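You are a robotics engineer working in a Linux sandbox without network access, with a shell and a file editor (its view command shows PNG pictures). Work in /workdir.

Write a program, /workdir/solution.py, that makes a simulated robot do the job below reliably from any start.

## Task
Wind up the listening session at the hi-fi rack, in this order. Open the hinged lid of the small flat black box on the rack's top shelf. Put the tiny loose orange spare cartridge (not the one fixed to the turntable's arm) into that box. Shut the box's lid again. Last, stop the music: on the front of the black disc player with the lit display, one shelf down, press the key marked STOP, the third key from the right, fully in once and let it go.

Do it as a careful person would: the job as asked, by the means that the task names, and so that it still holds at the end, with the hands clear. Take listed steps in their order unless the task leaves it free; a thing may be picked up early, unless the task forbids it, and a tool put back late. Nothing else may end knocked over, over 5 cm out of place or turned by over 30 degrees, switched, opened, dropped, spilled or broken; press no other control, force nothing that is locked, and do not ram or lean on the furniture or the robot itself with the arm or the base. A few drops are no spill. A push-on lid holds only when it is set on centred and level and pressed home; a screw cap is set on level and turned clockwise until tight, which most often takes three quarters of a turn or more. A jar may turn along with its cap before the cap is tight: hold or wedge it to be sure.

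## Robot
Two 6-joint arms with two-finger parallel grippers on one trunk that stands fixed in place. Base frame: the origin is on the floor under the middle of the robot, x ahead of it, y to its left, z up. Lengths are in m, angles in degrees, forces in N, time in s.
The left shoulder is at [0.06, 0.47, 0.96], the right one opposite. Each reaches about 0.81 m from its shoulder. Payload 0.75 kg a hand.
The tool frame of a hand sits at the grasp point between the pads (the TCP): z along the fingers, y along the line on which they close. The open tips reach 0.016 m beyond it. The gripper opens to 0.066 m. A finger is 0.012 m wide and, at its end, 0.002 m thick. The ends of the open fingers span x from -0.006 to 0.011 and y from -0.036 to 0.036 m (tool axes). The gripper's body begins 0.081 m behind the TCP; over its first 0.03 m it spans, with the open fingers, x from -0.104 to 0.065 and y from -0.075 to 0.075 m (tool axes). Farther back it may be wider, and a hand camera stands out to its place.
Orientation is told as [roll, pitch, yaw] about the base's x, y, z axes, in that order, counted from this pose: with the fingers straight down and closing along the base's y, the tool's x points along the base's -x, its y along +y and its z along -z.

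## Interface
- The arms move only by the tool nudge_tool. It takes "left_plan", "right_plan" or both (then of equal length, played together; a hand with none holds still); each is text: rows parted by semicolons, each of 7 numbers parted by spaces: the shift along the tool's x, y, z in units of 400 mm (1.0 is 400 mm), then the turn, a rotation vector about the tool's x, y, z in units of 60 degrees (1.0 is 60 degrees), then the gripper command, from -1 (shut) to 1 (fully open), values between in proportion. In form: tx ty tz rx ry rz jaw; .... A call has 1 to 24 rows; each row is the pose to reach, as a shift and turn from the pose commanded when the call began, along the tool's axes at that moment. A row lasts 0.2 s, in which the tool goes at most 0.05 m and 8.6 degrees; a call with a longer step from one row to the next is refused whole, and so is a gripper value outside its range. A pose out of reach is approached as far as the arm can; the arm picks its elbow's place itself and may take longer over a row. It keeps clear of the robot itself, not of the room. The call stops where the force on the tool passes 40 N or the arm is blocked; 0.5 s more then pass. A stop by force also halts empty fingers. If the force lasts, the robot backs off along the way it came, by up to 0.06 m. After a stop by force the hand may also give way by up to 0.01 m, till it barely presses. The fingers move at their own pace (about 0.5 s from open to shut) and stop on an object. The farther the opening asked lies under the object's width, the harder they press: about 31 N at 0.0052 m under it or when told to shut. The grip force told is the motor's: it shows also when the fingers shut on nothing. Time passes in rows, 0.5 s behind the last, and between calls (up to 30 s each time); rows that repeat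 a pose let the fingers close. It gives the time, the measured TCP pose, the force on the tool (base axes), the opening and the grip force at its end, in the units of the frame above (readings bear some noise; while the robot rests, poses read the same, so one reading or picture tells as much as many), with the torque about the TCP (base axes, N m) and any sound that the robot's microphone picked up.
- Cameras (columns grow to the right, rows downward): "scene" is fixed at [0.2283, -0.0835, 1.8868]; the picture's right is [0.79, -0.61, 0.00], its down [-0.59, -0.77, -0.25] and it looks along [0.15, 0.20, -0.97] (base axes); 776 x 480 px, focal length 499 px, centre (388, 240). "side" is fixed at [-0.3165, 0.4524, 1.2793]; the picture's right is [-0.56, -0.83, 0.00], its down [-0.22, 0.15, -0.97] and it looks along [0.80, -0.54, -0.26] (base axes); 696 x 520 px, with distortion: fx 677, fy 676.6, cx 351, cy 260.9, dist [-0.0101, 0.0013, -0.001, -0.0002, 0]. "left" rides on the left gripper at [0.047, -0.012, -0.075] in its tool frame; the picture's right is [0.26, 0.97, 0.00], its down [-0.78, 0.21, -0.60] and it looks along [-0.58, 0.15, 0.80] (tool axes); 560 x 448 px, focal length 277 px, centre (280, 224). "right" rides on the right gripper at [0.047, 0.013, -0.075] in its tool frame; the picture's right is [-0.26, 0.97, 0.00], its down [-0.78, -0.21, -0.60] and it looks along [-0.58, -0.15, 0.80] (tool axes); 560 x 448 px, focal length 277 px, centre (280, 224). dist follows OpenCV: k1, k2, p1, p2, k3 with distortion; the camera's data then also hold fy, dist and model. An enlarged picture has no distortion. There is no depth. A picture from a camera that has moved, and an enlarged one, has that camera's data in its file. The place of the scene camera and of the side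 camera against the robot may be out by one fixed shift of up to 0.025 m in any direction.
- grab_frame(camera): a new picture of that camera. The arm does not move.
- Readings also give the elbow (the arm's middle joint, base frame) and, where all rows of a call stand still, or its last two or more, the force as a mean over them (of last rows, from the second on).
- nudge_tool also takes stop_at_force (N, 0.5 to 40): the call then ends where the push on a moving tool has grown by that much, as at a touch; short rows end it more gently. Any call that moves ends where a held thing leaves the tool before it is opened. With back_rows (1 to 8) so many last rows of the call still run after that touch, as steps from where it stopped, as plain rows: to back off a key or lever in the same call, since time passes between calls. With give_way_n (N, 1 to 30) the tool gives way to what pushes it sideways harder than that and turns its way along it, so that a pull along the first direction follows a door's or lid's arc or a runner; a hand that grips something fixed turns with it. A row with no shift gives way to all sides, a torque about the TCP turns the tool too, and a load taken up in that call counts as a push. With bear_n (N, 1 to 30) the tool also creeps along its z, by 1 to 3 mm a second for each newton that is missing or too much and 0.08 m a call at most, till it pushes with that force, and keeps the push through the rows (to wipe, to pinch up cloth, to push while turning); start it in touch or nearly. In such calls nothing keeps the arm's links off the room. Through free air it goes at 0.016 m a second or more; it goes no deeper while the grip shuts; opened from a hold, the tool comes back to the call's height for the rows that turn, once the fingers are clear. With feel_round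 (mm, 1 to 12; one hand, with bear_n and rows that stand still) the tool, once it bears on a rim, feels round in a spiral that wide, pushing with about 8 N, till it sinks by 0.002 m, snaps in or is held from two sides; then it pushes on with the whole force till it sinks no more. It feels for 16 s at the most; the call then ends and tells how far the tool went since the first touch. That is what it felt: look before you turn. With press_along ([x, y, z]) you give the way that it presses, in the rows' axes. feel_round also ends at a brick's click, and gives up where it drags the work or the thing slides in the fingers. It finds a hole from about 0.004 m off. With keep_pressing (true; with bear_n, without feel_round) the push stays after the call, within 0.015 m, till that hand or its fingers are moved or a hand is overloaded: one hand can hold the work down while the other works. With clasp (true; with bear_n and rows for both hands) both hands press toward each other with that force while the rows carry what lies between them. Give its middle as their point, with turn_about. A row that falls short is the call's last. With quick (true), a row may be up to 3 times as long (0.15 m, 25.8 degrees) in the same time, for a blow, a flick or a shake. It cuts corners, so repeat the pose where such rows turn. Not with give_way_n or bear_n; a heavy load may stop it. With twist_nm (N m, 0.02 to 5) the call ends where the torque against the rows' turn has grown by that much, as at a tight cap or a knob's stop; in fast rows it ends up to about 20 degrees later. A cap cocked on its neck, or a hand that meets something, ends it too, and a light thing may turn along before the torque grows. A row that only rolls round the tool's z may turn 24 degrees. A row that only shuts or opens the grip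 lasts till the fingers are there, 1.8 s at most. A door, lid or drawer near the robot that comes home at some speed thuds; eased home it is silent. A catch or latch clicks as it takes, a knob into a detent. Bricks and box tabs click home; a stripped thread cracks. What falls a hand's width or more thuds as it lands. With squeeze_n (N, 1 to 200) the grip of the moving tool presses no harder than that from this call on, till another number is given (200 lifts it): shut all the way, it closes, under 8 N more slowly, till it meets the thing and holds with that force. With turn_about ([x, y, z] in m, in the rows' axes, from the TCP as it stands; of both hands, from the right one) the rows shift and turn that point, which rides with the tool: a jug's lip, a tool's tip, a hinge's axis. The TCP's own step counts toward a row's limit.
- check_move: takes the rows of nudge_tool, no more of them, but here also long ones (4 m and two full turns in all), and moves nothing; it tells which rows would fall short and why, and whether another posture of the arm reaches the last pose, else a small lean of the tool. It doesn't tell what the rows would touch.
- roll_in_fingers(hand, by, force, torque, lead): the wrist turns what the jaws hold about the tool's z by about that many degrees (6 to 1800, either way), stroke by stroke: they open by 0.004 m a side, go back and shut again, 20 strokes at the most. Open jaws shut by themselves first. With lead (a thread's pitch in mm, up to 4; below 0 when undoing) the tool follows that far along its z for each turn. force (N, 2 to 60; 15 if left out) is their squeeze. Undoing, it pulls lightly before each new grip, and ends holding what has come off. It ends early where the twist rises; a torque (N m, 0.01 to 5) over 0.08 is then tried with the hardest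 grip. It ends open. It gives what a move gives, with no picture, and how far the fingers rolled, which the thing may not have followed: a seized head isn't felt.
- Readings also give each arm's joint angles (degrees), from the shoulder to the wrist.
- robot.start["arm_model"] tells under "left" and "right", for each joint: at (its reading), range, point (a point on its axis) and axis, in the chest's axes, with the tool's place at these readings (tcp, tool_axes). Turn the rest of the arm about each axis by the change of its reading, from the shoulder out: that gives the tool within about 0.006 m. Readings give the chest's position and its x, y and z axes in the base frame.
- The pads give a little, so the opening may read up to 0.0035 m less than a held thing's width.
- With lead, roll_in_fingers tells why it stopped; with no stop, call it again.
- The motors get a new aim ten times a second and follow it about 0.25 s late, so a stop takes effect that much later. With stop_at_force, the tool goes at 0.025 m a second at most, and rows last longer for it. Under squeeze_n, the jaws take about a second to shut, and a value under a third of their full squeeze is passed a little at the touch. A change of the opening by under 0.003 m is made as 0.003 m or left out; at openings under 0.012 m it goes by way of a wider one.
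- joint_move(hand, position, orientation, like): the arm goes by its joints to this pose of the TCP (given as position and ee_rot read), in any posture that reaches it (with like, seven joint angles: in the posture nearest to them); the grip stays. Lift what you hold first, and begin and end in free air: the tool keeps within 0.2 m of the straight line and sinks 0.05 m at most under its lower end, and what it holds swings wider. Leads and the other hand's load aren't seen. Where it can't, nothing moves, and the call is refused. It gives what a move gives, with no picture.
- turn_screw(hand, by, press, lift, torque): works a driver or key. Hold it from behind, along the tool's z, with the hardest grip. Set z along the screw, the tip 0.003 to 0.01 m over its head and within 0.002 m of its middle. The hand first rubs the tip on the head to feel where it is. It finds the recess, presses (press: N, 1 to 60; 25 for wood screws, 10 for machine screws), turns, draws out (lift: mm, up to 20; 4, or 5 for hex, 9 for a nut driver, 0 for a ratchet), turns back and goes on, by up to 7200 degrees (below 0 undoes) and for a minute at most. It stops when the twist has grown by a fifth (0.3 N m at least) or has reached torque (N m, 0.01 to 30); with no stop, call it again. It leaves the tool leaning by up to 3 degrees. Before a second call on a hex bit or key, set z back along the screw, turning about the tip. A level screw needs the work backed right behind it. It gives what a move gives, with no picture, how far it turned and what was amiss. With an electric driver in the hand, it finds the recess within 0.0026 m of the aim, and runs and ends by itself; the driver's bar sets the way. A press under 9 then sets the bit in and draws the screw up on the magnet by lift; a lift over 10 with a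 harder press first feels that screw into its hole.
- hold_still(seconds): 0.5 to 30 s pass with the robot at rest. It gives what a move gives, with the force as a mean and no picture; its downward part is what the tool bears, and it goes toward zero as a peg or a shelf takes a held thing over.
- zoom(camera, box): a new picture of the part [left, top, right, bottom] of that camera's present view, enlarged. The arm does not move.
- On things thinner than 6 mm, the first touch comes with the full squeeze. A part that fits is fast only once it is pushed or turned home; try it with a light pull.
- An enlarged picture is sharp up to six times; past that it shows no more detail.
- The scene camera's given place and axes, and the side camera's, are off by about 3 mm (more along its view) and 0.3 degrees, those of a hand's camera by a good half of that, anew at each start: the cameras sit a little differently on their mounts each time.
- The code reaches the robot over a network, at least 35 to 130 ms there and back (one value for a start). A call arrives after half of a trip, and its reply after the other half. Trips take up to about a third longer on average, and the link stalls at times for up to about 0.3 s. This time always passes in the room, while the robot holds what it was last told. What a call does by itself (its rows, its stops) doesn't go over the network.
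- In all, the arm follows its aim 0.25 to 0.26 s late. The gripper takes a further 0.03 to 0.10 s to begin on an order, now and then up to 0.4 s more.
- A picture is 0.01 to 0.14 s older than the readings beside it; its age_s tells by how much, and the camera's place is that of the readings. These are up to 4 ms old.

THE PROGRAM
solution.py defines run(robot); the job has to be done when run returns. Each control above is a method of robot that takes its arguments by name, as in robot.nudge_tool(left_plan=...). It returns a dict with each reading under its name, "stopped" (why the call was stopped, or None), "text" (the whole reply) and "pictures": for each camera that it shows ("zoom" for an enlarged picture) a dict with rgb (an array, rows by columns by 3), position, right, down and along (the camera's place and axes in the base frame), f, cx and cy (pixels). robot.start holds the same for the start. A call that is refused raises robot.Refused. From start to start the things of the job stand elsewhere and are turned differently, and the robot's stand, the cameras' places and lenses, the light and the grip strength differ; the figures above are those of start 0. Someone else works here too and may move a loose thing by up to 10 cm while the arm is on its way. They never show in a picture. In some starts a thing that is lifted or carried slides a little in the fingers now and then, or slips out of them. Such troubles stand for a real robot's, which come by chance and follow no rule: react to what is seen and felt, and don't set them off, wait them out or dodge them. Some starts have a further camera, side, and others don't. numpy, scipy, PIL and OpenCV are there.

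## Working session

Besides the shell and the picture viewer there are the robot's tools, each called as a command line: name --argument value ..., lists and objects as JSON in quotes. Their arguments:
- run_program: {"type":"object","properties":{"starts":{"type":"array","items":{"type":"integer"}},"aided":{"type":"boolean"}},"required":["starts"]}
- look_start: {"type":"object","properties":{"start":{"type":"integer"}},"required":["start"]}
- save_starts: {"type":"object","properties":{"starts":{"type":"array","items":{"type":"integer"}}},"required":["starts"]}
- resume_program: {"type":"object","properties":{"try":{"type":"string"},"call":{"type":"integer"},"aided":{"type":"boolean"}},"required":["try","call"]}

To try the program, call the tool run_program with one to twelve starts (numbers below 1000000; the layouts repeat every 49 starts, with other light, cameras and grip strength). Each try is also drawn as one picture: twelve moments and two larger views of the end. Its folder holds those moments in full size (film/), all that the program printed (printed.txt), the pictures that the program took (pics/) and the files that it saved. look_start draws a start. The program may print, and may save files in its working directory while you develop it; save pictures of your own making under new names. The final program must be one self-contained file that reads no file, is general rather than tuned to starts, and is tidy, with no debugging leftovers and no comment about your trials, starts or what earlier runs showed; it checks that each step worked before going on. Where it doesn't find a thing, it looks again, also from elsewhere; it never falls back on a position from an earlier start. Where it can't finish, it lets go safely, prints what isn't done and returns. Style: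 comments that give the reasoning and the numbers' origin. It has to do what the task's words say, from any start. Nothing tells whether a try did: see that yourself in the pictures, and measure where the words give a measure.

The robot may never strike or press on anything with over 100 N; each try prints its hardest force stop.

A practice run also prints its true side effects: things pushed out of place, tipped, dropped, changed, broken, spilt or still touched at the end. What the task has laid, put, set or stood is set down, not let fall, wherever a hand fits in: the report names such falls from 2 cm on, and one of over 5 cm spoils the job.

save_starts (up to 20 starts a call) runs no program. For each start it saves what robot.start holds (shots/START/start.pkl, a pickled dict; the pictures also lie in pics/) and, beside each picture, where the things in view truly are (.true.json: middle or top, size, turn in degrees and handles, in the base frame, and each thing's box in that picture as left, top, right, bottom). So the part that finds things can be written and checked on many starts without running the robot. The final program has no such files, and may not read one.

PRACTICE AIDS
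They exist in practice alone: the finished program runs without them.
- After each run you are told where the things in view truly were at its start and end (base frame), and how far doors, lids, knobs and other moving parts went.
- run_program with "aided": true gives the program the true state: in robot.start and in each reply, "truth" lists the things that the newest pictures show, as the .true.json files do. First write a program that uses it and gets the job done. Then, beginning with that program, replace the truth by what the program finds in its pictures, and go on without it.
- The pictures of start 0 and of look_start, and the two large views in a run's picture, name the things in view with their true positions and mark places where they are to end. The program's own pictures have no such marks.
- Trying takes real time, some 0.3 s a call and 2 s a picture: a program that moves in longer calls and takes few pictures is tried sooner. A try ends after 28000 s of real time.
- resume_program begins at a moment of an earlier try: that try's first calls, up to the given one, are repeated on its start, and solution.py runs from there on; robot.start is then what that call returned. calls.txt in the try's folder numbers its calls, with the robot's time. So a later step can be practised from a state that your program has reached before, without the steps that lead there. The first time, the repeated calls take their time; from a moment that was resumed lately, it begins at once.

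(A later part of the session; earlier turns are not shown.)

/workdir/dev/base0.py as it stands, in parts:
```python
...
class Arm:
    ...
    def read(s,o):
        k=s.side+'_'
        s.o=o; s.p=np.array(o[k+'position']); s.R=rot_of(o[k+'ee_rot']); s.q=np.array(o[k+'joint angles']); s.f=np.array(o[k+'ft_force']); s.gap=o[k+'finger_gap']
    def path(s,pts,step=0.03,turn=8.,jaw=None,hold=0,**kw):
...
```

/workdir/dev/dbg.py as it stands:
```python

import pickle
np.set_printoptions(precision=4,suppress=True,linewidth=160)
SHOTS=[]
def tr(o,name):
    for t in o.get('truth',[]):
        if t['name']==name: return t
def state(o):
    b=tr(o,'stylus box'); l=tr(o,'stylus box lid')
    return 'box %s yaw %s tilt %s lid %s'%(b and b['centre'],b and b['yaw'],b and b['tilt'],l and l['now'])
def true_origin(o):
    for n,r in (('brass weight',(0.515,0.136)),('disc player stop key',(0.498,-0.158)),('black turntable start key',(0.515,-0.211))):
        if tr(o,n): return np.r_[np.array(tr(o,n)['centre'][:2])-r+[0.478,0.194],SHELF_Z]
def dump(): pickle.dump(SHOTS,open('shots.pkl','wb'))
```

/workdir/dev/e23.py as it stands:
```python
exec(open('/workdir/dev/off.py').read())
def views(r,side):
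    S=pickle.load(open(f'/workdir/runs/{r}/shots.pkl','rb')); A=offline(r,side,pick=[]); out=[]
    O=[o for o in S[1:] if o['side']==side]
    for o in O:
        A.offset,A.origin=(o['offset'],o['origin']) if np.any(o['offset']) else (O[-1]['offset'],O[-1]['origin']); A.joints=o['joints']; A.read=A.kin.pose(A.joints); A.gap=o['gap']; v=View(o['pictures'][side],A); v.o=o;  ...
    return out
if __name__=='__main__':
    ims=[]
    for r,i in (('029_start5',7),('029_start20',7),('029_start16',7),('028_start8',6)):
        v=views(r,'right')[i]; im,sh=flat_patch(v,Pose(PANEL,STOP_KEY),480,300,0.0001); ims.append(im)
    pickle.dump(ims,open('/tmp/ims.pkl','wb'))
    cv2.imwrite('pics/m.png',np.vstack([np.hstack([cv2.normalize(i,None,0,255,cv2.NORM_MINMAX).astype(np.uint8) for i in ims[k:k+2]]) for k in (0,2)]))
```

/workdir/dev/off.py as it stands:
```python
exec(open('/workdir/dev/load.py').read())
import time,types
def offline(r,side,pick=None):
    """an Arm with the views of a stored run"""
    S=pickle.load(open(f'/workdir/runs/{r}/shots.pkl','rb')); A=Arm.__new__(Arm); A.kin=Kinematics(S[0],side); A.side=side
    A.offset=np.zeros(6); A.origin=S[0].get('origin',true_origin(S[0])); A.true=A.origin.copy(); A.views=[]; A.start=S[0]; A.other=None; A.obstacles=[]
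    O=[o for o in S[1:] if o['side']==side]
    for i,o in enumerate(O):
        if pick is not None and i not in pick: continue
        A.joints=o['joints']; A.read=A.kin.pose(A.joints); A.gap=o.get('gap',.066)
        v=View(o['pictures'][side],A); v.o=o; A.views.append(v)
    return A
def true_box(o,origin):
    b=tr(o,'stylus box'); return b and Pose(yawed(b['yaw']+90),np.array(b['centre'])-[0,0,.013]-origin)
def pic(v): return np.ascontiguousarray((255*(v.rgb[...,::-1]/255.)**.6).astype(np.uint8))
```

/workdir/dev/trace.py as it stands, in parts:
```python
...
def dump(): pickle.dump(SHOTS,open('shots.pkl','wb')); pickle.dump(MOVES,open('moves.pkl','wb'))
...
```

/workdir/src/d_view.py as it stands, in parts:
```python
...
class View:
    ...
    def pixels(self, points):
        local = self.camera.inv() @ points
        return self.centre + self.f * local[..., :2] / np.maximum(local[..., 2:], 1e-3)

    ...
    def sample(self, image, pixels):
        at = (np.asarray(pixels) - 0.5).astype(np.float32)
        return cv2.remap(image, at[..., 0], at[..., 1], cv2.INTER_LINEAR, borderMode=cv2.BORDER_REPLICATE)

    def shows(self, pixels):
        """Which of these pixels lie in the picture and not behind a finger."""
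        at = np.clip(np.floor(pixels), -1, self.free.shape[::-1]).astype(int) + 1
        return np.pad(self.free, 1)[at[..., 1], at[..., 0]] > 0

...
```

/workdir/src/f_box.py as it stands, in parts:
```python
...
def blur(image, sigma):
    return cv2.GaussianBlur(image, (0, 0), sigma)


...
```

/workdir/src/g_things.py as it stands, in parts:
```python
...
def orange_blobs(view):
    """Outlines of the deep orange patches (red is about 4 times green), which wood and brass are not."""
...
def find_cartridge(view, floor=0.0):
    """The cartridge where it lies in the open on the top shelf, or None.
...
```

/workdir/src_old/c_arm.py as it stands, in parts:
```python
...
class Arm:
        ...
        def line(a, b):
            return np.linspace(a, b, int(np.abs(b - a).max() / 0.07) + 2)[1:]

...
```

View /workdir/pics/m.png

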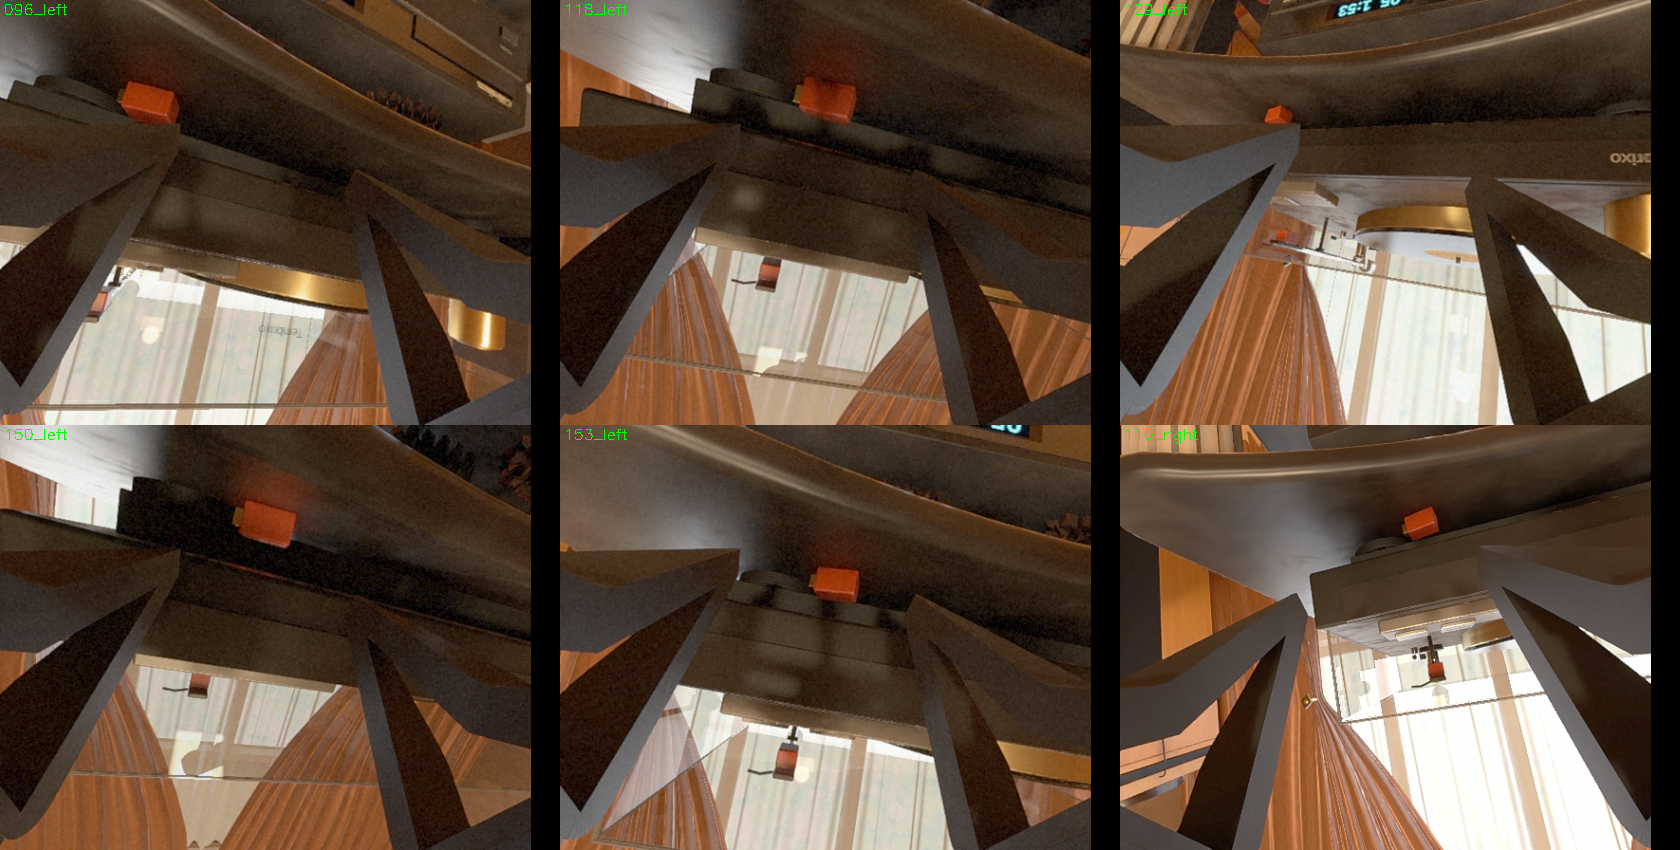

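```bash
cd /workdir; cat dev/load.py; cat > dev/e29.py <<'E'
exec(open('/workdir/dev/e23.py').read().split("if __name__")[0])
V=views('049_start20','left'); W=views('049_start20','right')
ims=[]
O=V[0].o; org=pickle.load(open('/workdir/runs/049_start20/shots.pkl','rb'))[0]['origin']
for v in [V[i] for i in (12,13,16,17,18,19)]+[W[i] for i in (8,9)]:
    c=tr(v.o,'spare cartridge'); P=np.array(c['centre'])-org
    r=find_cartridge(v); print(v.camera.p.round(3),P*1000,[((f[0].p*1000).round(),round(f[0].yaw),round(f[1]*1000,2)) for f in v.fits])
    u=v.pixels(P).astype(int); im=pic(v); k=5
    im=cv2.resize(im,None,fx=k,fy=k,interpolation=cv2.INTER_NEAREST)
    for b in orange_blobs(v): cv2.polylines(im,[np.int32(b*k)],True,(0,255,0),1)
    im=np.pad(im,((300,300),(300,300),(0,0)))
    ims.append(im[u[1]*k+300-200:u[1]*k+500,u[0]*k+300-200:u[0]*k+500])
cv2.imwrite('pics/m.png',np.vstack([np.hstack(ims[:4]),np.hstack(ims[4:])]))
E
python3 dev/e29.py
```

```text
import sys,pickle; sys.path.insert(0,'/workdir')
import glob
for _f in sorted(glob.glob('/workdir/src/*.py')): exec(compile(open(_f).read(),_f,'exec'))
exec(open('/workdir/dev/dbg.py').read())
[-0.136 -0.356  0.076] [  13. -380.    7.] [(array([  14., -380.,    6.]), 123, np.float64(0.74))]
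[-0.118 -0.385  0.041] [  13. -380.    7.] [(array([ -19., -380.,   13.]), 15, np.float64(1.68)), (array([ 143., -574.,    7.]), -10, np.float64(1.59)), (array([ 192., -566.,    8.]), 149, np.float64(8.87))]
[-0.18  -0.161  0.158] [  13. -380.    7.] [(array([  13., -376.,    7.]), 103, np.float64(0.94))]
[-0.117 -0.404  0.024] [  13. -380.    7.] [(array([ -19., -386.,    8.]), 173, np.float64(0.79))]
[-0.134 -0.386  0.066] [  13. -380.    7.] [(array([  10., -379.,    9.]), 103, np.float64(0.76))]
[-0.117 -0.4    0.025] [  13. -380.    7.] [(array([ -30., -386.,   10.]), 16, np.float64(1.1)), (array([ 160., -555.,    9.]), -30, np.float64(11.51))]
[-0.182 -0.28   0.135] [  13. -380.    7.] []
[-0.197 -0.389  0.132] [  13. -380.    7.] [(array([   7., -376.,   11.]), -75, np.float64(0.73)), (array([  86., -587.,    8.]), -33, np.float64(1.57))]
```

View /workdir/pics/m.png

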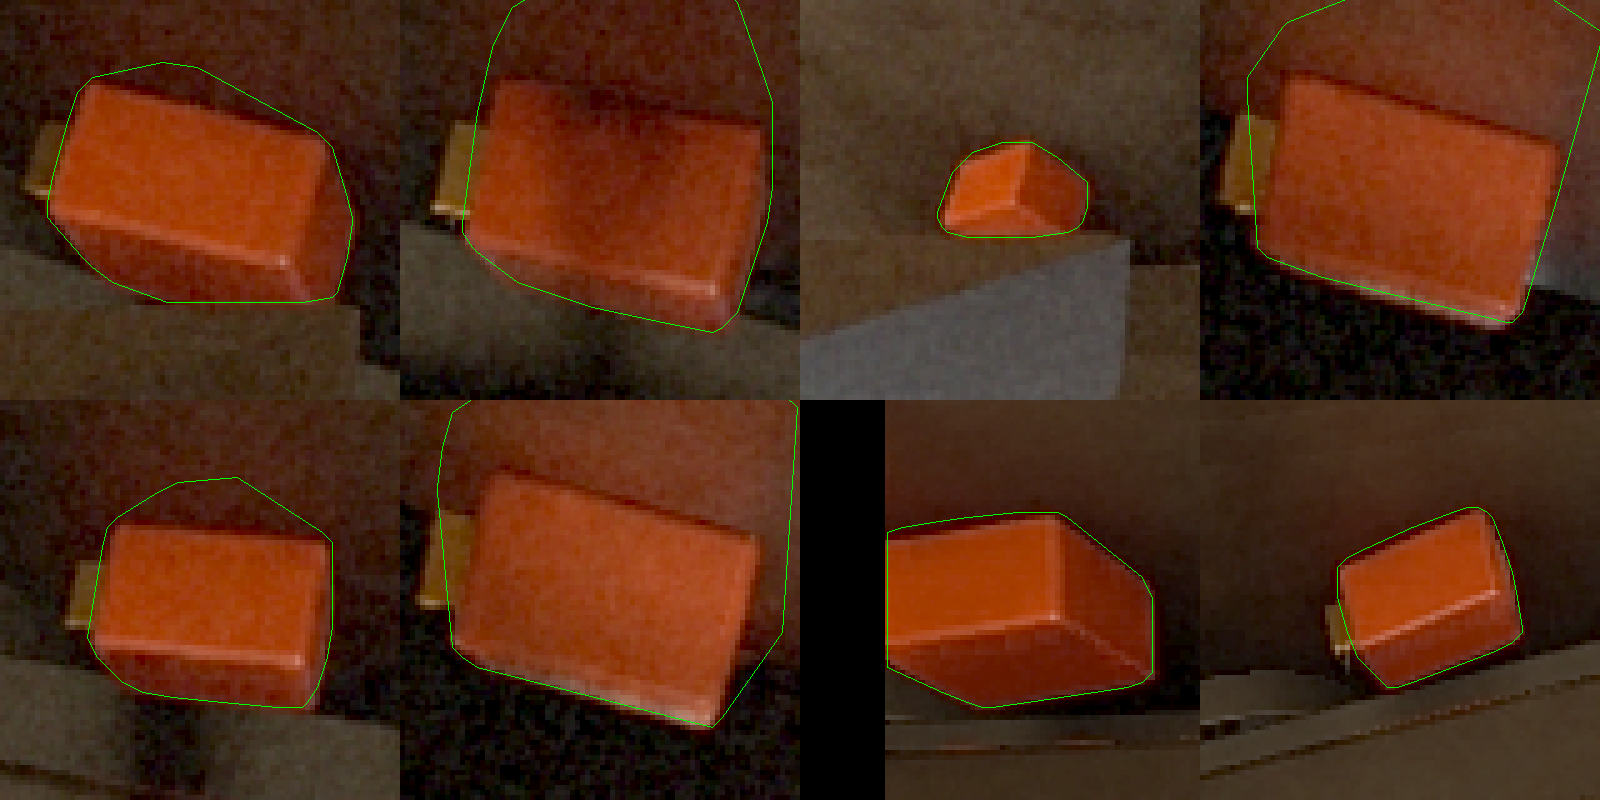

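```bash
cd /workdir; cat > dev/e29.py <<'E'
exec(open('/workdir/dev/e23.py').read().split("if __name__")[0])
V=views('049_start20','left'); W=views('049_start20','right')
rows=[[],[],[],[]]
org=pickle.load(open('/workdir/runs/049_start20/shots.pkl','rb'))[0]['origin']
for v in [V[i] for i in (12,13,16,17,18,19)]+[W[i] for i in (8,9)]:
    c=tr(v.o,'spare cartridge'); P=np.array(c['centre'])-org
    u=v.pixels(P).astype(int); r,g,b=np.moveaxis(blur(v.rgb.astype(np.float32),0.7),-1,0)
    for row,m in zip(rows,[(r-2.1*g)*4,(r/(g+3)-1.5)*100,(r-b*1.5-g)*3,r*2]):
        m=np.pad(m,60)[u[1]+10:u[1]+110,u[0]+10:u[0]+110]
        row.append(cv2.applyColorMap(cv2.resize(np.clip(m,0,255).astype(np.uint8),None,fx=2,fy=2,interpolation=cv2.INTER_NEAREST),cv2.COLORMAP_JET))
cv2.imwrite('pics/m.png',np.vstack([np.hstack(r) for r in rows]))
E
python3 dev/e29.py
```

```text
(no output)
```

View /workdir/pics/m.png

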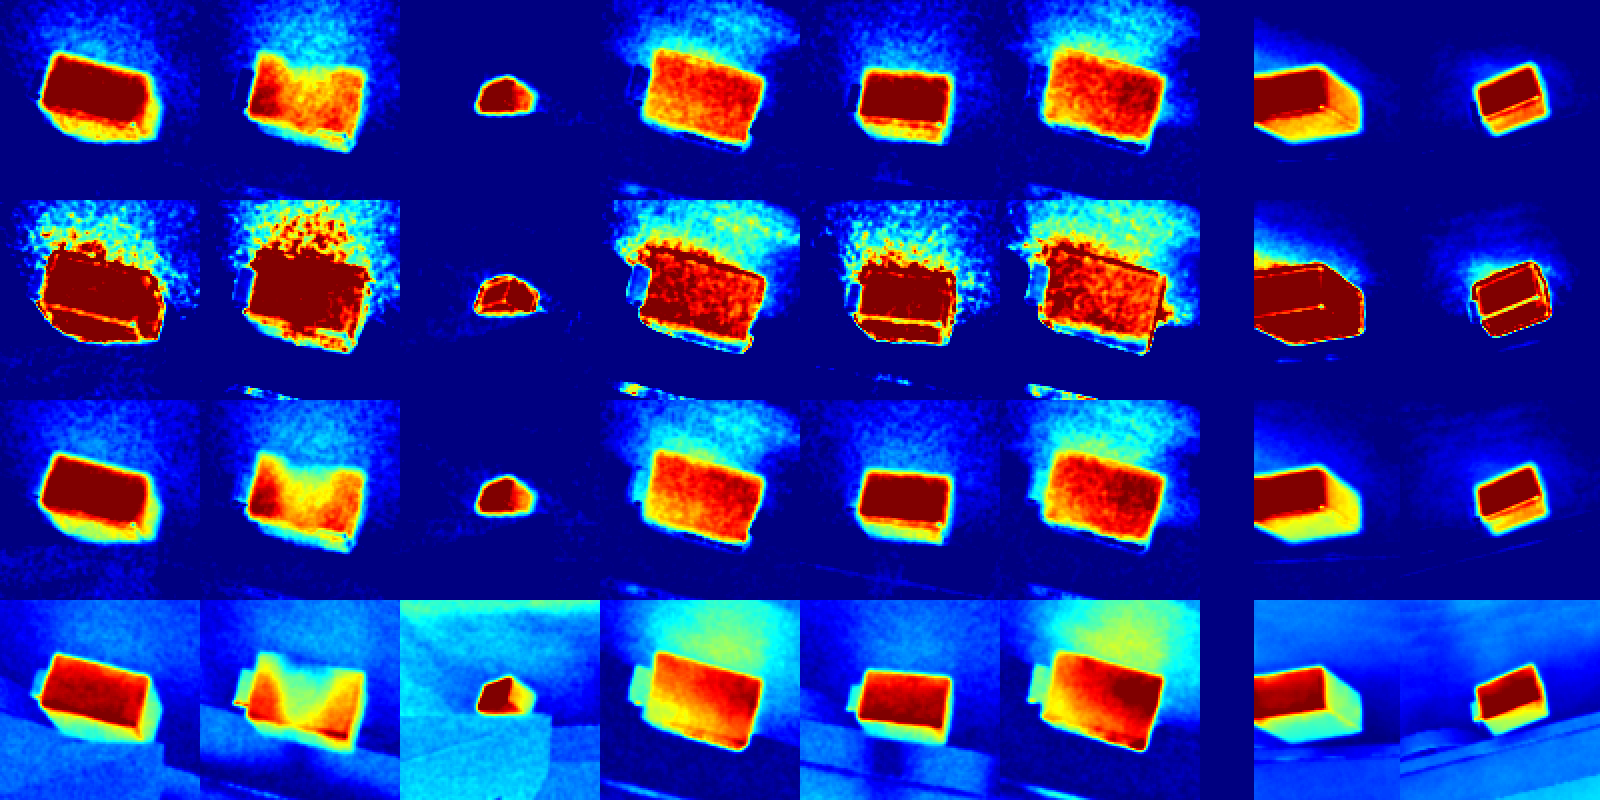

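```bash
cd /workdir; cat > dev/e30.py <<'E'
exec(open('/workdir/dev/e23.py').read().split("if __name__")[0])
import os
D=[]
for r in sorted(os.listdir('runs')):
    if r[:3] not in ('030','031','032','034','038','049') or not os.path.exists(f'runs/{r}/shots.pkl'): continue
    S=pickle.load(open(f'runs/{r}/shots.pkl','rb')); org=S[0].get('origin')
    if org is None: continue
    for side in ('left','right'):
        try: V=views(r,side)
        except Exception as e: print(r,side,e); continue
        for i,v in enumerate(V):
            c=tr(v.o,'spare cartridge')
            if not c: continue
            P=np.array(c['centre'])-org; who=v.o['who']; del v.o,v.lines,v.log
            D.append((r,side,i,who,P,c['yaw'],v))
print(len(D)); pickle.dump(D,open('/tmp/cart.pkl','wb'))
E
time python3 dev/e30.py; ls -la /tmp/cart.pkl
```

```text
812
-rw-r--r-- 1 agent agent 815422535 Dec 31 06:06 /tmp/cart.pkl
real	0m43.491s
user	0m36.781s
sys	0m7.100s
```

```bash
cd /workdir; cat > dev/e31.py <<'E'
exec(open('/workdir/dev/load.py').read())
import time
D=pickle.load(open('/tmp/cart.pkl','rb'))
if len(sys.argv)>1: exec(open(sys.argv[1]).read())
sel=[d for d in D if d[3].startswith(('pick','stow')) or (d[3].startswith('tour') and (d[1]=='right' or d[2] in(1,2) or d[0]=='049_start20'))]
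R=[];t=time.time()
for r,side,i,who,P,yaw,v in sel:
    if P[1]>0.03 and P[2]>0.009: continue
    c=find_cartridge(v); u=v.pixels(P); vis=bool(v.shows(u+[[0,0],[15,15],[-15,15],[15,-15],[-15,-15]]).all())
    R.append((r,side,i,who[:4],vis,None if c is None else np.r_[(c.p-P)*1000,(c.yaw-yaw)%180-90],P,min([f[1] for f in v.fits],default=1)))
print(len(R),'%.2fs each'%((time.time()-t)/len(R)))
for who in('pick','tour'):
  for side in('left','right'):
    A=[x for x in R if x[3]==who and x[1]==side]; E=np.array([x[5] for x in A if x[5] is not None])
    print(who,side,len(A),'visible',sum(x[4] for x in A),'found',len(E),'mean',np.median(E,0).round(1),'p90',np.percentile(np.abs(E),90,axis=0).round(1),'misfit',np.percentile([x[7]*1000 for x in A if x[5] is not None],[50,90,100]).round(2))
for x in R:
    if (x[5] is None and x[4]) or (x[5] is not None and (np.hypot(*x[5][:2])>(6 if x[3]=='pick' else 12) or (x[3]=='pick' and abs(x[5][3])>12))): print(*x[:6],(x[6]*1000).round(),round(x[7]*1000,2))
pickle.dump(R,open('/tmp/R.pkl','wb'))
E
cat > /tmp/new.py <<'E'
def orange_blobs(view):
    red, green, _ = np.moveaxis(blur(view.rgb.astype(np.float32), 0.7), -1, 0)
    orange = cv2.morphologyEx(red - 2.1 * green, cv2.MORPH_CLOSE, np.ones((3, 3), np.uint8))
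    count, labels, stats, _ = cv2.connectedComponentsWithStats(np.uint8((orange > 15) & (orange > 0.15 * red)))
    for i in range(1, count):
        if 25 < stats[i, cv2.CC_STAT_AREA] < 12000:
            for share in (0.25, 0.4, 0.55):
                rows, columns = np.nonzero((labels == i) & (orange > share * np.percentile(orange[labels == i], 90)))
                yield cv2.convexHull(np.c_[columns, rows].astype(np.int32))[:, 0] + 0.5
E
export OMP_NUM_THREADS=1 OPENBLAS_NUM_THREADS=1; (python3 dev/e31.py > /tmp/o1.txt &  python3 dev/e31.py /tmp/new.py > /tmp/o2.txt; wait); cat /tmp/o1.txt; echo; cat /tmp/o2.txt
```

```text
286 0.06s each
pick left 32 visible 32 found 31 mean [-1.6  0.   1.1  0.5] p90 [4.2 4.9 3.4 3.5] misfit [0.43 0.76 1.1 ]
pick right 4 visible 4 found 4 mean [-0.1  0.2  3.   1.3] p90 [2.  2.2 3.4 2.5] misfit [0.49 0.55 0.56]
tour left 66 visible 23 found 23 mean [ 0.9  0.1  0.2 -5.2] p90 [ 4.2  4.4  1.3 10.4] misfit [0.77 1.1  1.16]
tour right 180 visible 114 found 98 mean [-1.5  0.3  1.4  0.5] p90 [5.5 6.5 3.6 3.5] misfit [0.52 0.76 0.97]
030_start3 right 0 tour True None [ -26. -319.    7.] 1000
030_start3 right 2 tour True None [ -26. -319.    7.] 19.35
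031_start2 right 1 tour True [-15.4829   9.2535   2.0391   2.5662] [ -21. -274.    7.] 0.73
031_start2 right 3 tour True [-15.4872   4.679    2.7065   0.499 ] [ -21. -274.    7.] 0.52
031_start2 right 5 tour True [-17.3231   4.7775   0.2366   4.6233] [ -21. -274.    7.] 0.54
031_start6 right 3 tour True [ -1.2926 -19.3175  -2.3133   0.6222] [ -25. -310.    7.] 0.58
031_start6 right 4 tour False [ -4.8699 -17.2987  -3.3668  -1.885 ] [ -25. -310.    7.] 0.69
031_start6 right 5 tour True [ -3.9281 -19.8314  -2.5331  -7.9874] [ -25. -310.    7.] 0.66
032_start6 right 1 tour True [-10.2186  -6.6964   0.3482   1.2287] [ -25. -310.    7.] 0.5
032_start6 right 2 tour True None [ -25. -310.    7.] 1000
032_start6 right 3 tour True [ -3.3308 -19.2818  -1.8054   0.7189] [ -25. -310.    7.] 0.52
032_start6 right 4 tour False [ -5.368  -17.7639  -4.0206  -2.001 ] [ -25. -310.    7.] 0.75
032_start6 right 5 tour True [ -3.0693 -20.1611  -3.6508  -2.966 ] [ -25. -310.    7.] 0.81
032_start7 left 2 tour True None [ -21. -274.    7.] 15.03
032_start7 right 1 tour True [-1.3291 16.35    1.7029 -2.7839] [ -21. -274.    7.] 0.8
032_start7 right 3 tour True None [ -21. -274.    7.] 1000
032_start7 right 5 tour True [-16.8102   9.1414   1.2279   2.4547] [ -21. -274.    7.] 0.54
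034_start21 left 14 pick True [-4.2234  4.8872  4.1005  3.4015] [ -24. -316.    7.] 0.66
034_start21 right 2 tour True None [ -24. -316.    7.] 1000
034_start7 right 0 tour True None [ -21. -274.    7.] 1000
038_start21 left 14 pick True [-5.7353  5.2552  3.5683  3.5177] [ -24. -316.    7.] 0.59
038_start7 left 2 tour True None [ -21. -274.    7.] 1000
049_start20 left 5 tour True None [ -24. -325.    7.] 2.74
049_start20 left 12 pick True [ 1.406  -0.2098 -1.1519 18.8689] [  13. -380.    7.] 0.74
049_start20 left 13 pick True None [  13. -380.    7.] 1.59
049_start20 left 17 pick True [-31.644   -6.359    1.0683  69.2691] [  13. -380.    7.] 0.79
049_start20 left 19 pick True [-43.4336  -5.6219   3.3919 -88.2408] [  13. -380.    7.] 1.1
049_start20 right 2 tour True None [ -24. -325.    7.] 1000
049_start20 right 3 tour True None [ -24. -325.    7.] 1000
049_start20 right 6 tour True None [  13. -380.    7.] 1.88
049_start20 right 7 tour True None [  13. -380.    7.] 2.45
049_start20 right 8 tour True None [  13. -380.    7.] 1000
049_start20 right 10 tour True None [  13. -380.    7.] 2.02
049_start20 right 11 tour True None [  13. -380.    7.] 2.69
049_start20 right 12 tour True None [  13. -380.    7.] 1000
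049_start20 right 14 tour True None [  13. -380.    7.] 1.86
049_start20 right 15 tour True None [  13. -380.    7.] 2.78
049_start20 right 16 tour True None [  13. -380.    7.] 1000
049_start8 right 2 tour True None [ -25. -354.    7.] 12.78

286 0.16s each
pick left 32 visible 32 found 32 mean [0.9 0.2 0.1 0.2] p90 [ 7.7  4.2  1.6 36.4] misfit [0.33 0.56 0.73]
pick right 4 visible 4 found 4 mean [2.8 1.  0.5 1.1] p90 [4.7 2.8 0.9 2.5] misfit [0.22 0.26 0.27]
tour left 66 visible 23 found 23 mean [ 0.7 -0.1  0.6 -6.2] p90 [3.9 3.9 1.5 8.7] misfit [0.76 0.97 1.16]
tour right 180 visible 114 found 98 mean [0.5 0.7 0.4 0. ] p90 [7.2 6.5 1.7 3.5] misfit [0.47 0.7  1.02]
030_start3 right 0 tour True None [ -26. -319.    7.] 3.05
030_start3 right 2 tour True None [ -26. -319.    7.] 19.35
031_start2 right 1 tour True [-14.7645   9.5518   0.6229   2.5239] [ -21. -274.    7.] 0.52
031_start2 right 3 tour True [-12.7517   5.0166   0.9158   0.2383] [ -21. -274.    7.] 0.3
031_start2 right 5 tour True [-18.9675   3.8792   1.0885   3.4466] [ -21. -274.    7.] 0.46
031_start6 left 14 pick True [ 8.0998 -4.3677 -0.4041  0.9215] [ -25. -310.    7.] 0.33
031_start6 right 3 tour True [ -4.8133 -18.0472  -0.1463   0.273 ] [ -25. -310.    7.] 0.25
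031_start6 right 4 tour False [ -8.6584 -18.812   -0.5639  -2.0705] [ -25. -310.    7.] 0.33
031_start6 right 5 tour True [ -7.1263 -20.3475  -0.6201  -2.8411] [ -25. -310.    7.] 0.49
032_start1 right 6 pick True [5.2341 2.9576 0.435  0.7827] [ -29. -323.    7.] 0.18
032_start13 left 13 pick True [ 6.8036 -0.9203 -0.122  -0.2739] [ -26. -227.    7.] 0.33
032_start6 right 1 tour True [-10.7125  -7.0109   1.9798   0.1702] [ -25. -310.    7.] 0.67
032_start6 right 2 tour True None [ -25. -310.    7.] 1000
032_start6 right 3 tour True [ -6.3004 -18.2559   0.0322   1.1964] [ -25. -310.    7.] 0.28
032_start6 right 4 tour False [ -8.7093 -19.0426  -1.5603  -2.8262] [ -25. -310.    7.] 0.45
032_start6 right 5 tour True [ -6.6523 -20.456   -1.6329  -3.5336] [ -25. -310.    7.] 0.53
032_start7 left 2 tour True None [ -21. -274.    7.] 15.03
032_start7 right 1 tour True [-1.0055 16.4507  1.081  -2.8322] [ -21. -274.    7.] 0.55
032_start7 right 3 tour True None [ -21. -274.    7.] 1000
032_start7 right 5 tour True [-18.6327   8.068    2.3278   2.2174] [ -21. -274.    7.] 0.68
034_start21 left 14 pick True [ 13.4115 -14.0102   1.3311 -36.4097] [ -24. -316.    7.] 0.51
034_start21 right 2 tour True None [ -24. -316.    7.] 1000
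034_start7 right 0 tour True None [ -21. -274.    7.] 1000
038_start21 left 14 pick True [  7.7671 -10.0194   1.2758 -77.6465] [ -24. -316.    7.] 0.48
038_start7 left 2 tour True None [ -21. -274.    7.] 1000
049_start20 left 5 tour True None [ -24. -325.    7.] 2.74
049_start20 left 12 pick True [ -3.1513   0.6359   0.4939 -43.7778] [  13. -380.    7.] 0.73
049_start20 left 13 pick True [ 6.7642  1.8372 -1.5092  1.723 ] [  13. -380.    7.] 0.53
049_start20 left 17 pick True [ 12.9829   2.7771  -2.9209 -36.0374] [  13. -380.    7.] 0.64
049_start20 left 19 pick True [ 3.9254  0.0894 -1.637  52.1081] [  13. -380.    7.] 0.64
049_start20 right 2 tour True None [ -24. -325.    7.] 1000
049_start20 right 3 tour True None [ -24. -325.    7.] 1000
049_start20 right 6 tour True None [  13. -380.    7.] 1.63
049_start20 right 7 tour True None [  13. -380.    7.] 2.35
049_start20 right 8 tour True None [  13. -380.    7.] 1000
049_start20 right 10 tour True None [  13. -380.    7.] 1.89
049_start20 right 11 tour True None [  13. -380.    7.] 2.69
049_start20 right 12 tour True None [  13. -380.    7.] 1000
049_start20 right 14 tour True None [  13. -380.    7.] 1.76
049_start20 right 15 tour True None [  13. -380.    7.] 2.21
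049_start20 right 16 tour True None [  13. -380.    7.] 1000
049_start8 left 13 pick True [ 2.477  -5.9292  2.9333  2.3362] [ -25. -354.    7.] 0.57
049_start8 right 2 tour True None [ -25. -354.    7.] 12.78
```

```bash
cd /workdir; cat > /tmp/new.py <<'E'
def orange_blobs(view):
    red, green, _ = np.moveaxis(blur(view.rgb.astype(np.float32), 0.8), -1, 0)
    orange = cv2.morphologyEx(np.maximum(red - 2.1 * green,0), cv2.MORPH_CLOSE, np.ones((3, 3), np.uint8))
    high, low = cv2.dilate(orange, np.ones((5, 5), np.uint8)), cv2.erode(orange, np.ones((5, 5), np.uint8))
    count, labels, stats, _ = cv2.connectedComponentsWithStats(np.uint8((orange > 12) & (orange > 0.15 * red)))
    for i in range(1, count):
        if 25 < stats[i, cv2.CC_STAT_AREA] < 12000:
            bright = np.percentile(orange[labels == i], 90)
            rows, columns = np.nonzero((labels == i) & (orange > 0.45*high + 0.55*low) & (high - low > K * bright))
            if len(rows)>5: yield cv2.convexHull(np.c_[columns, rows].astype(np.int32))[:, 0] + 0.5
E
(echo K=0.25; cat /tmp/new.py) > /tmp/new1.py; (echo K=0.35; cat /tmp/new.py) > /tmp/new2.py
sed -i 's/^for x in R:/for x in R:\n    if x[0] in ("031_start2","031_start6","032_start6","032_start7") and x[1]=="right" or x[7]==1: continue/' dev/e31.py
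export OMP_NUM_THREADS=1 OPENBLAS_NUM_THREADS=1; (python3 dev/e31.py /tmp/new1.py > /tmp/o1.txt &  python3 dev/e31.py /tmp/new2.py > /tmp/o2.txt; wait); cat /tmp/o1.txt; echo; cat /tmp/o2.txt; grep -h "CAL right" runs/049*/trace.txt runs/038*/trace.txt runs/034*/trace.txt
```

```text
286 0.07s each
pick left 32 visible 32 found 30 mean [-1.   0.1  0.8  0.4] p90 [3.9 4.1 3.7 4.1] misfit [0.39 0.72 0.9 ]
pick right 4 visible 4 found 4 mean [-0.1  0.1  3.1  1.8] p90 [1.9 2.1 3.4 2.9] misfit [0.56 0.6  0.62]
tour left 66 visible 23 found 22 mean [ 0.9 -0.7 -0.4 -2.5] p90 [4.5 4.4 1.3 6.8] misfit [0.76 1.12 1.17]
tour right 180 visible 114 found 97 mean [-1.9  0.1  1.6 -0.1] p90 [5.6 6.5 4.  4.3] misfit [0.57 0.77 1.13]
030_start3 right 2 tour True None [ -26. -319.    7.] 24.45
032_start7 left 2 tour True None [ -21. -274.    7.] 4.14
034_start21 left 14 pick True [-4.1244  5.2821  3.9841  3.1416] [ -24. -316.    7.] 0.7
038_start21 left 14 pick True [-6.4351  6.4579  3.7147  4.4012] [ -24. -316.    7.] 0.66
049_start20 left 5 tour True None [ -24. -325.    7.] 3.77
049_start20 left 6 tour True None [ -24. -325.    7.] 1.63
049_start20 left 12 pick True [ 2.4974 -0.0654 -1.2082 15.379 ] [  13. -380.    7.] 0.72
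049_start20 left 17 pick True None [  13. -380.    7.] 1.54
049_start20 left 19 pick True None [  13. -380.    7.] 1.6
049_start20 right 6 tour True None [  13. -380.    7.] 1.85
049_start20 right 7 tour True None [  13. -380.    7.] 2.87
049_start20 right 10 tour True None [  13. -380.    7.] 2.19
049_start20 right 11 tour True None [  13. -380.    7.] 2.66
049_start20 right 14 tour True None [  13. -380.    7.] 2.01
049_start20 right 15 tour True None [  13. -380.    7.] 2.67
049_start8 right 2 tour True None [ -25. -354.    7.] 9.31

286 0.07s each
pick left 32 visible 32 found 32 mean [-0.8  0.3  0.5  0.5] p90 [3.9 4.  3.7 4.6] misfit [0.37 0.63 0.9 ]
pick right 4 visible 4 found 4 mean [0.  0.1 3.1 1.8] p90 [1.9 2.2 3.4 2.6] misfit [0.56 0.6  0.62]
tour left 66 visible 23 found 22 mean [ 0.9 -0.7 -0.5 -5. ] p90 [ 4.5  4.7  1.3 12.5] misfit [0.91 1.12 1.19]
tour right 180 visible 114 found 97 mean [-1.7  0.1  1.7  0.3] p90 [5.5 6.5 3.6 4.1] misfit [0.57 0.75 1.13]
030_start3 right 2 tour True None [ -26. -319.    7.] 24.45
032_start7 left 2 tour True None [ -21. -274.    7.] 4.24
034_start21 left 14 pick True [-4.9554  5.8777  4.2168  5.405 ] [ -24. -316.    7.] 0.65
038_start21 left 14 pick True [-6.3817  6.2831  3.7169  4.697 ] [ -24. -316.    7.] 0.61
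049_start20 left 5 tour True None [ -24. -325.    7.] 3.77
049_start20 left 6 tour True None [ -24. -325.    7.] 1.63
049_start20 left 12 pick True [ 2.4974 -0.0654 -1.2082 15.379 ] [  13. -380.    7.] 0.72
049_start20 right 6 tour True None [  13. -380.    7.] 1.85
049_start20 right 7 tour True None [  13. -380.    7.] 2.87
049_start20 right 10 tour True None [  13. -380.    7.] 2.22
049_start20 right 11 tour True None [  13. -380.    7.] 2.66
049_start20 right 14 tour True None [  13. -380.    7.] 2.01
049_start20 right 15 tour True None [  13. -380.    7.] 2.67
049_start8 right 2 tour True None [ -25. -354.    7.] 9.61
CAL right 6 [ 0.76 -0.14 -0.14 -4.28 -0.26  1.65] [  5.5 -10.    2.5] 0.2759298852155286
CAL right 6 [ 0.8  -0.08 -0.08 -3.42 -0.5  -3.53] [ 0.  -3.5  0. ] 0.1929760057673204
CAL right 6 [ 0.85 -0.15 -0.15 -3.08  0.58 -3.95] [ 0.5 -5.   2. ] 0.12323900528561006
CAL right 6 [-0.91  0.07  0.07  2.47 -0.22 -3.  ] [ 4.  4. -3.] 0.22324016762291443
CAL right 6 [ 0.72  0.    0.   -2.19  1.23 -1.14] [-5.5 -3.  -3.5] 0.25312783205144995
CAL right 6 [ 0.39 -0.12 -0.12 -1.81  1.89 -0.96] [-6.  -3.5  2.5] 0.217770072690736
CAL right 6 [ 0.52 -0.1  -0.1  -2.08  1.    2.03] [-2.  -1.5 -1. ] 0.2176918528888953
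CAL right 6 [-0.04  0.1   0.1   0.6   0.37  1.51] [-2.   0.  -1.5] 0.22067750966397034
CAL right 6 [ 0.75  0.03  0.03 -2.32  1.15 -1.09] [-5.  -3.  -3.5] 0.31553564050457983
CAL right 6 [ 0.32 -0.15 -0.15 -0.49  2.61 -1.26] [-9.5  2.  -1.5] 0.31539829290619154
CAL right 6 [ 0.7  -0.06 -0.06 -2.08  1.05  2.3 ] [-3.  3. -2.] 0.18430495025589486
CAL right 6 [-0.21 -0.02 -0.02  0.62  0.51  1.29] [-1.5 -1.   0. ] 0.2317682535114869
CAL right 6 [-0.02 -0.1  -0.1  -0.31 -2.2  -1.99] [ 8.5 -3.5 -0.5] 0.31830526543514365
CAL right 6 [ 0.69  0.09  0.09 -2.33  1.09 -1.03] [-4.5  0.5 -4.5] 0.2289135181907174
CAL right 6 [ 0.63  0.1   0.1  -2.52 -0.72  1.25] [ 4.5 -2.  -0.5] 0.24051687233215852
CAL right 6 [ 0.23 -0.14 -0.14 -0.51  2.49 -1.35] [-7.5 -2.  -2.5] 0.2517457762741027
```

```bash
cd /workdir; cat > dev/e29.py <<'E'
exec(open('/workdir/dev/e23.py').read().split("if __name__")[0])
V=views('049_start20','left'); W=views('049_start20','right')
ims=[]
for v,yc in ((V[18],-.40),(V[12],-.40),(W[9],-.40),(V[2],-.06),(V[16],-.06),(V[6],-.06)):
    y,x=np.meshgrid(yc+np.arange(.1,-.1,-.0004),np.arange(.10,-.05,-.0004))
    px=v.pixels(np.stack([x,y,0*x],-1)); im=v.sample(pic(v),px); im=np.ascontiguousarray(np.clip(im*1.6,0,255).astype(np.uint8))
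    for xx in np.arange(-.04,.1,.02): r=int((.10-xx)/.0004); cv2.line(im,(0,r),(12,r),(0,255,0)); cv2.putText(im,'%d'%round(xx*1000),(14,r+4),0,.4,(0,255,0))
    for yy in yc+np.arange(-.08,.1,.02): c=int((yc+.1-yy)/.0004); cv2.line(im,(c,0),(c,375),(0,90,0)); cv2.putText(im,'%d'%round(yy*1000),(c-12,370),0,.4,(0,255,0))
    ims.append(im)
cv2.imwrite('pics/m.png',np.vstack([np.hstack(ims[:3]),np.hstack(ims[3:])]))
E
python3 dev/e29.py
```

```text
(no output)
```

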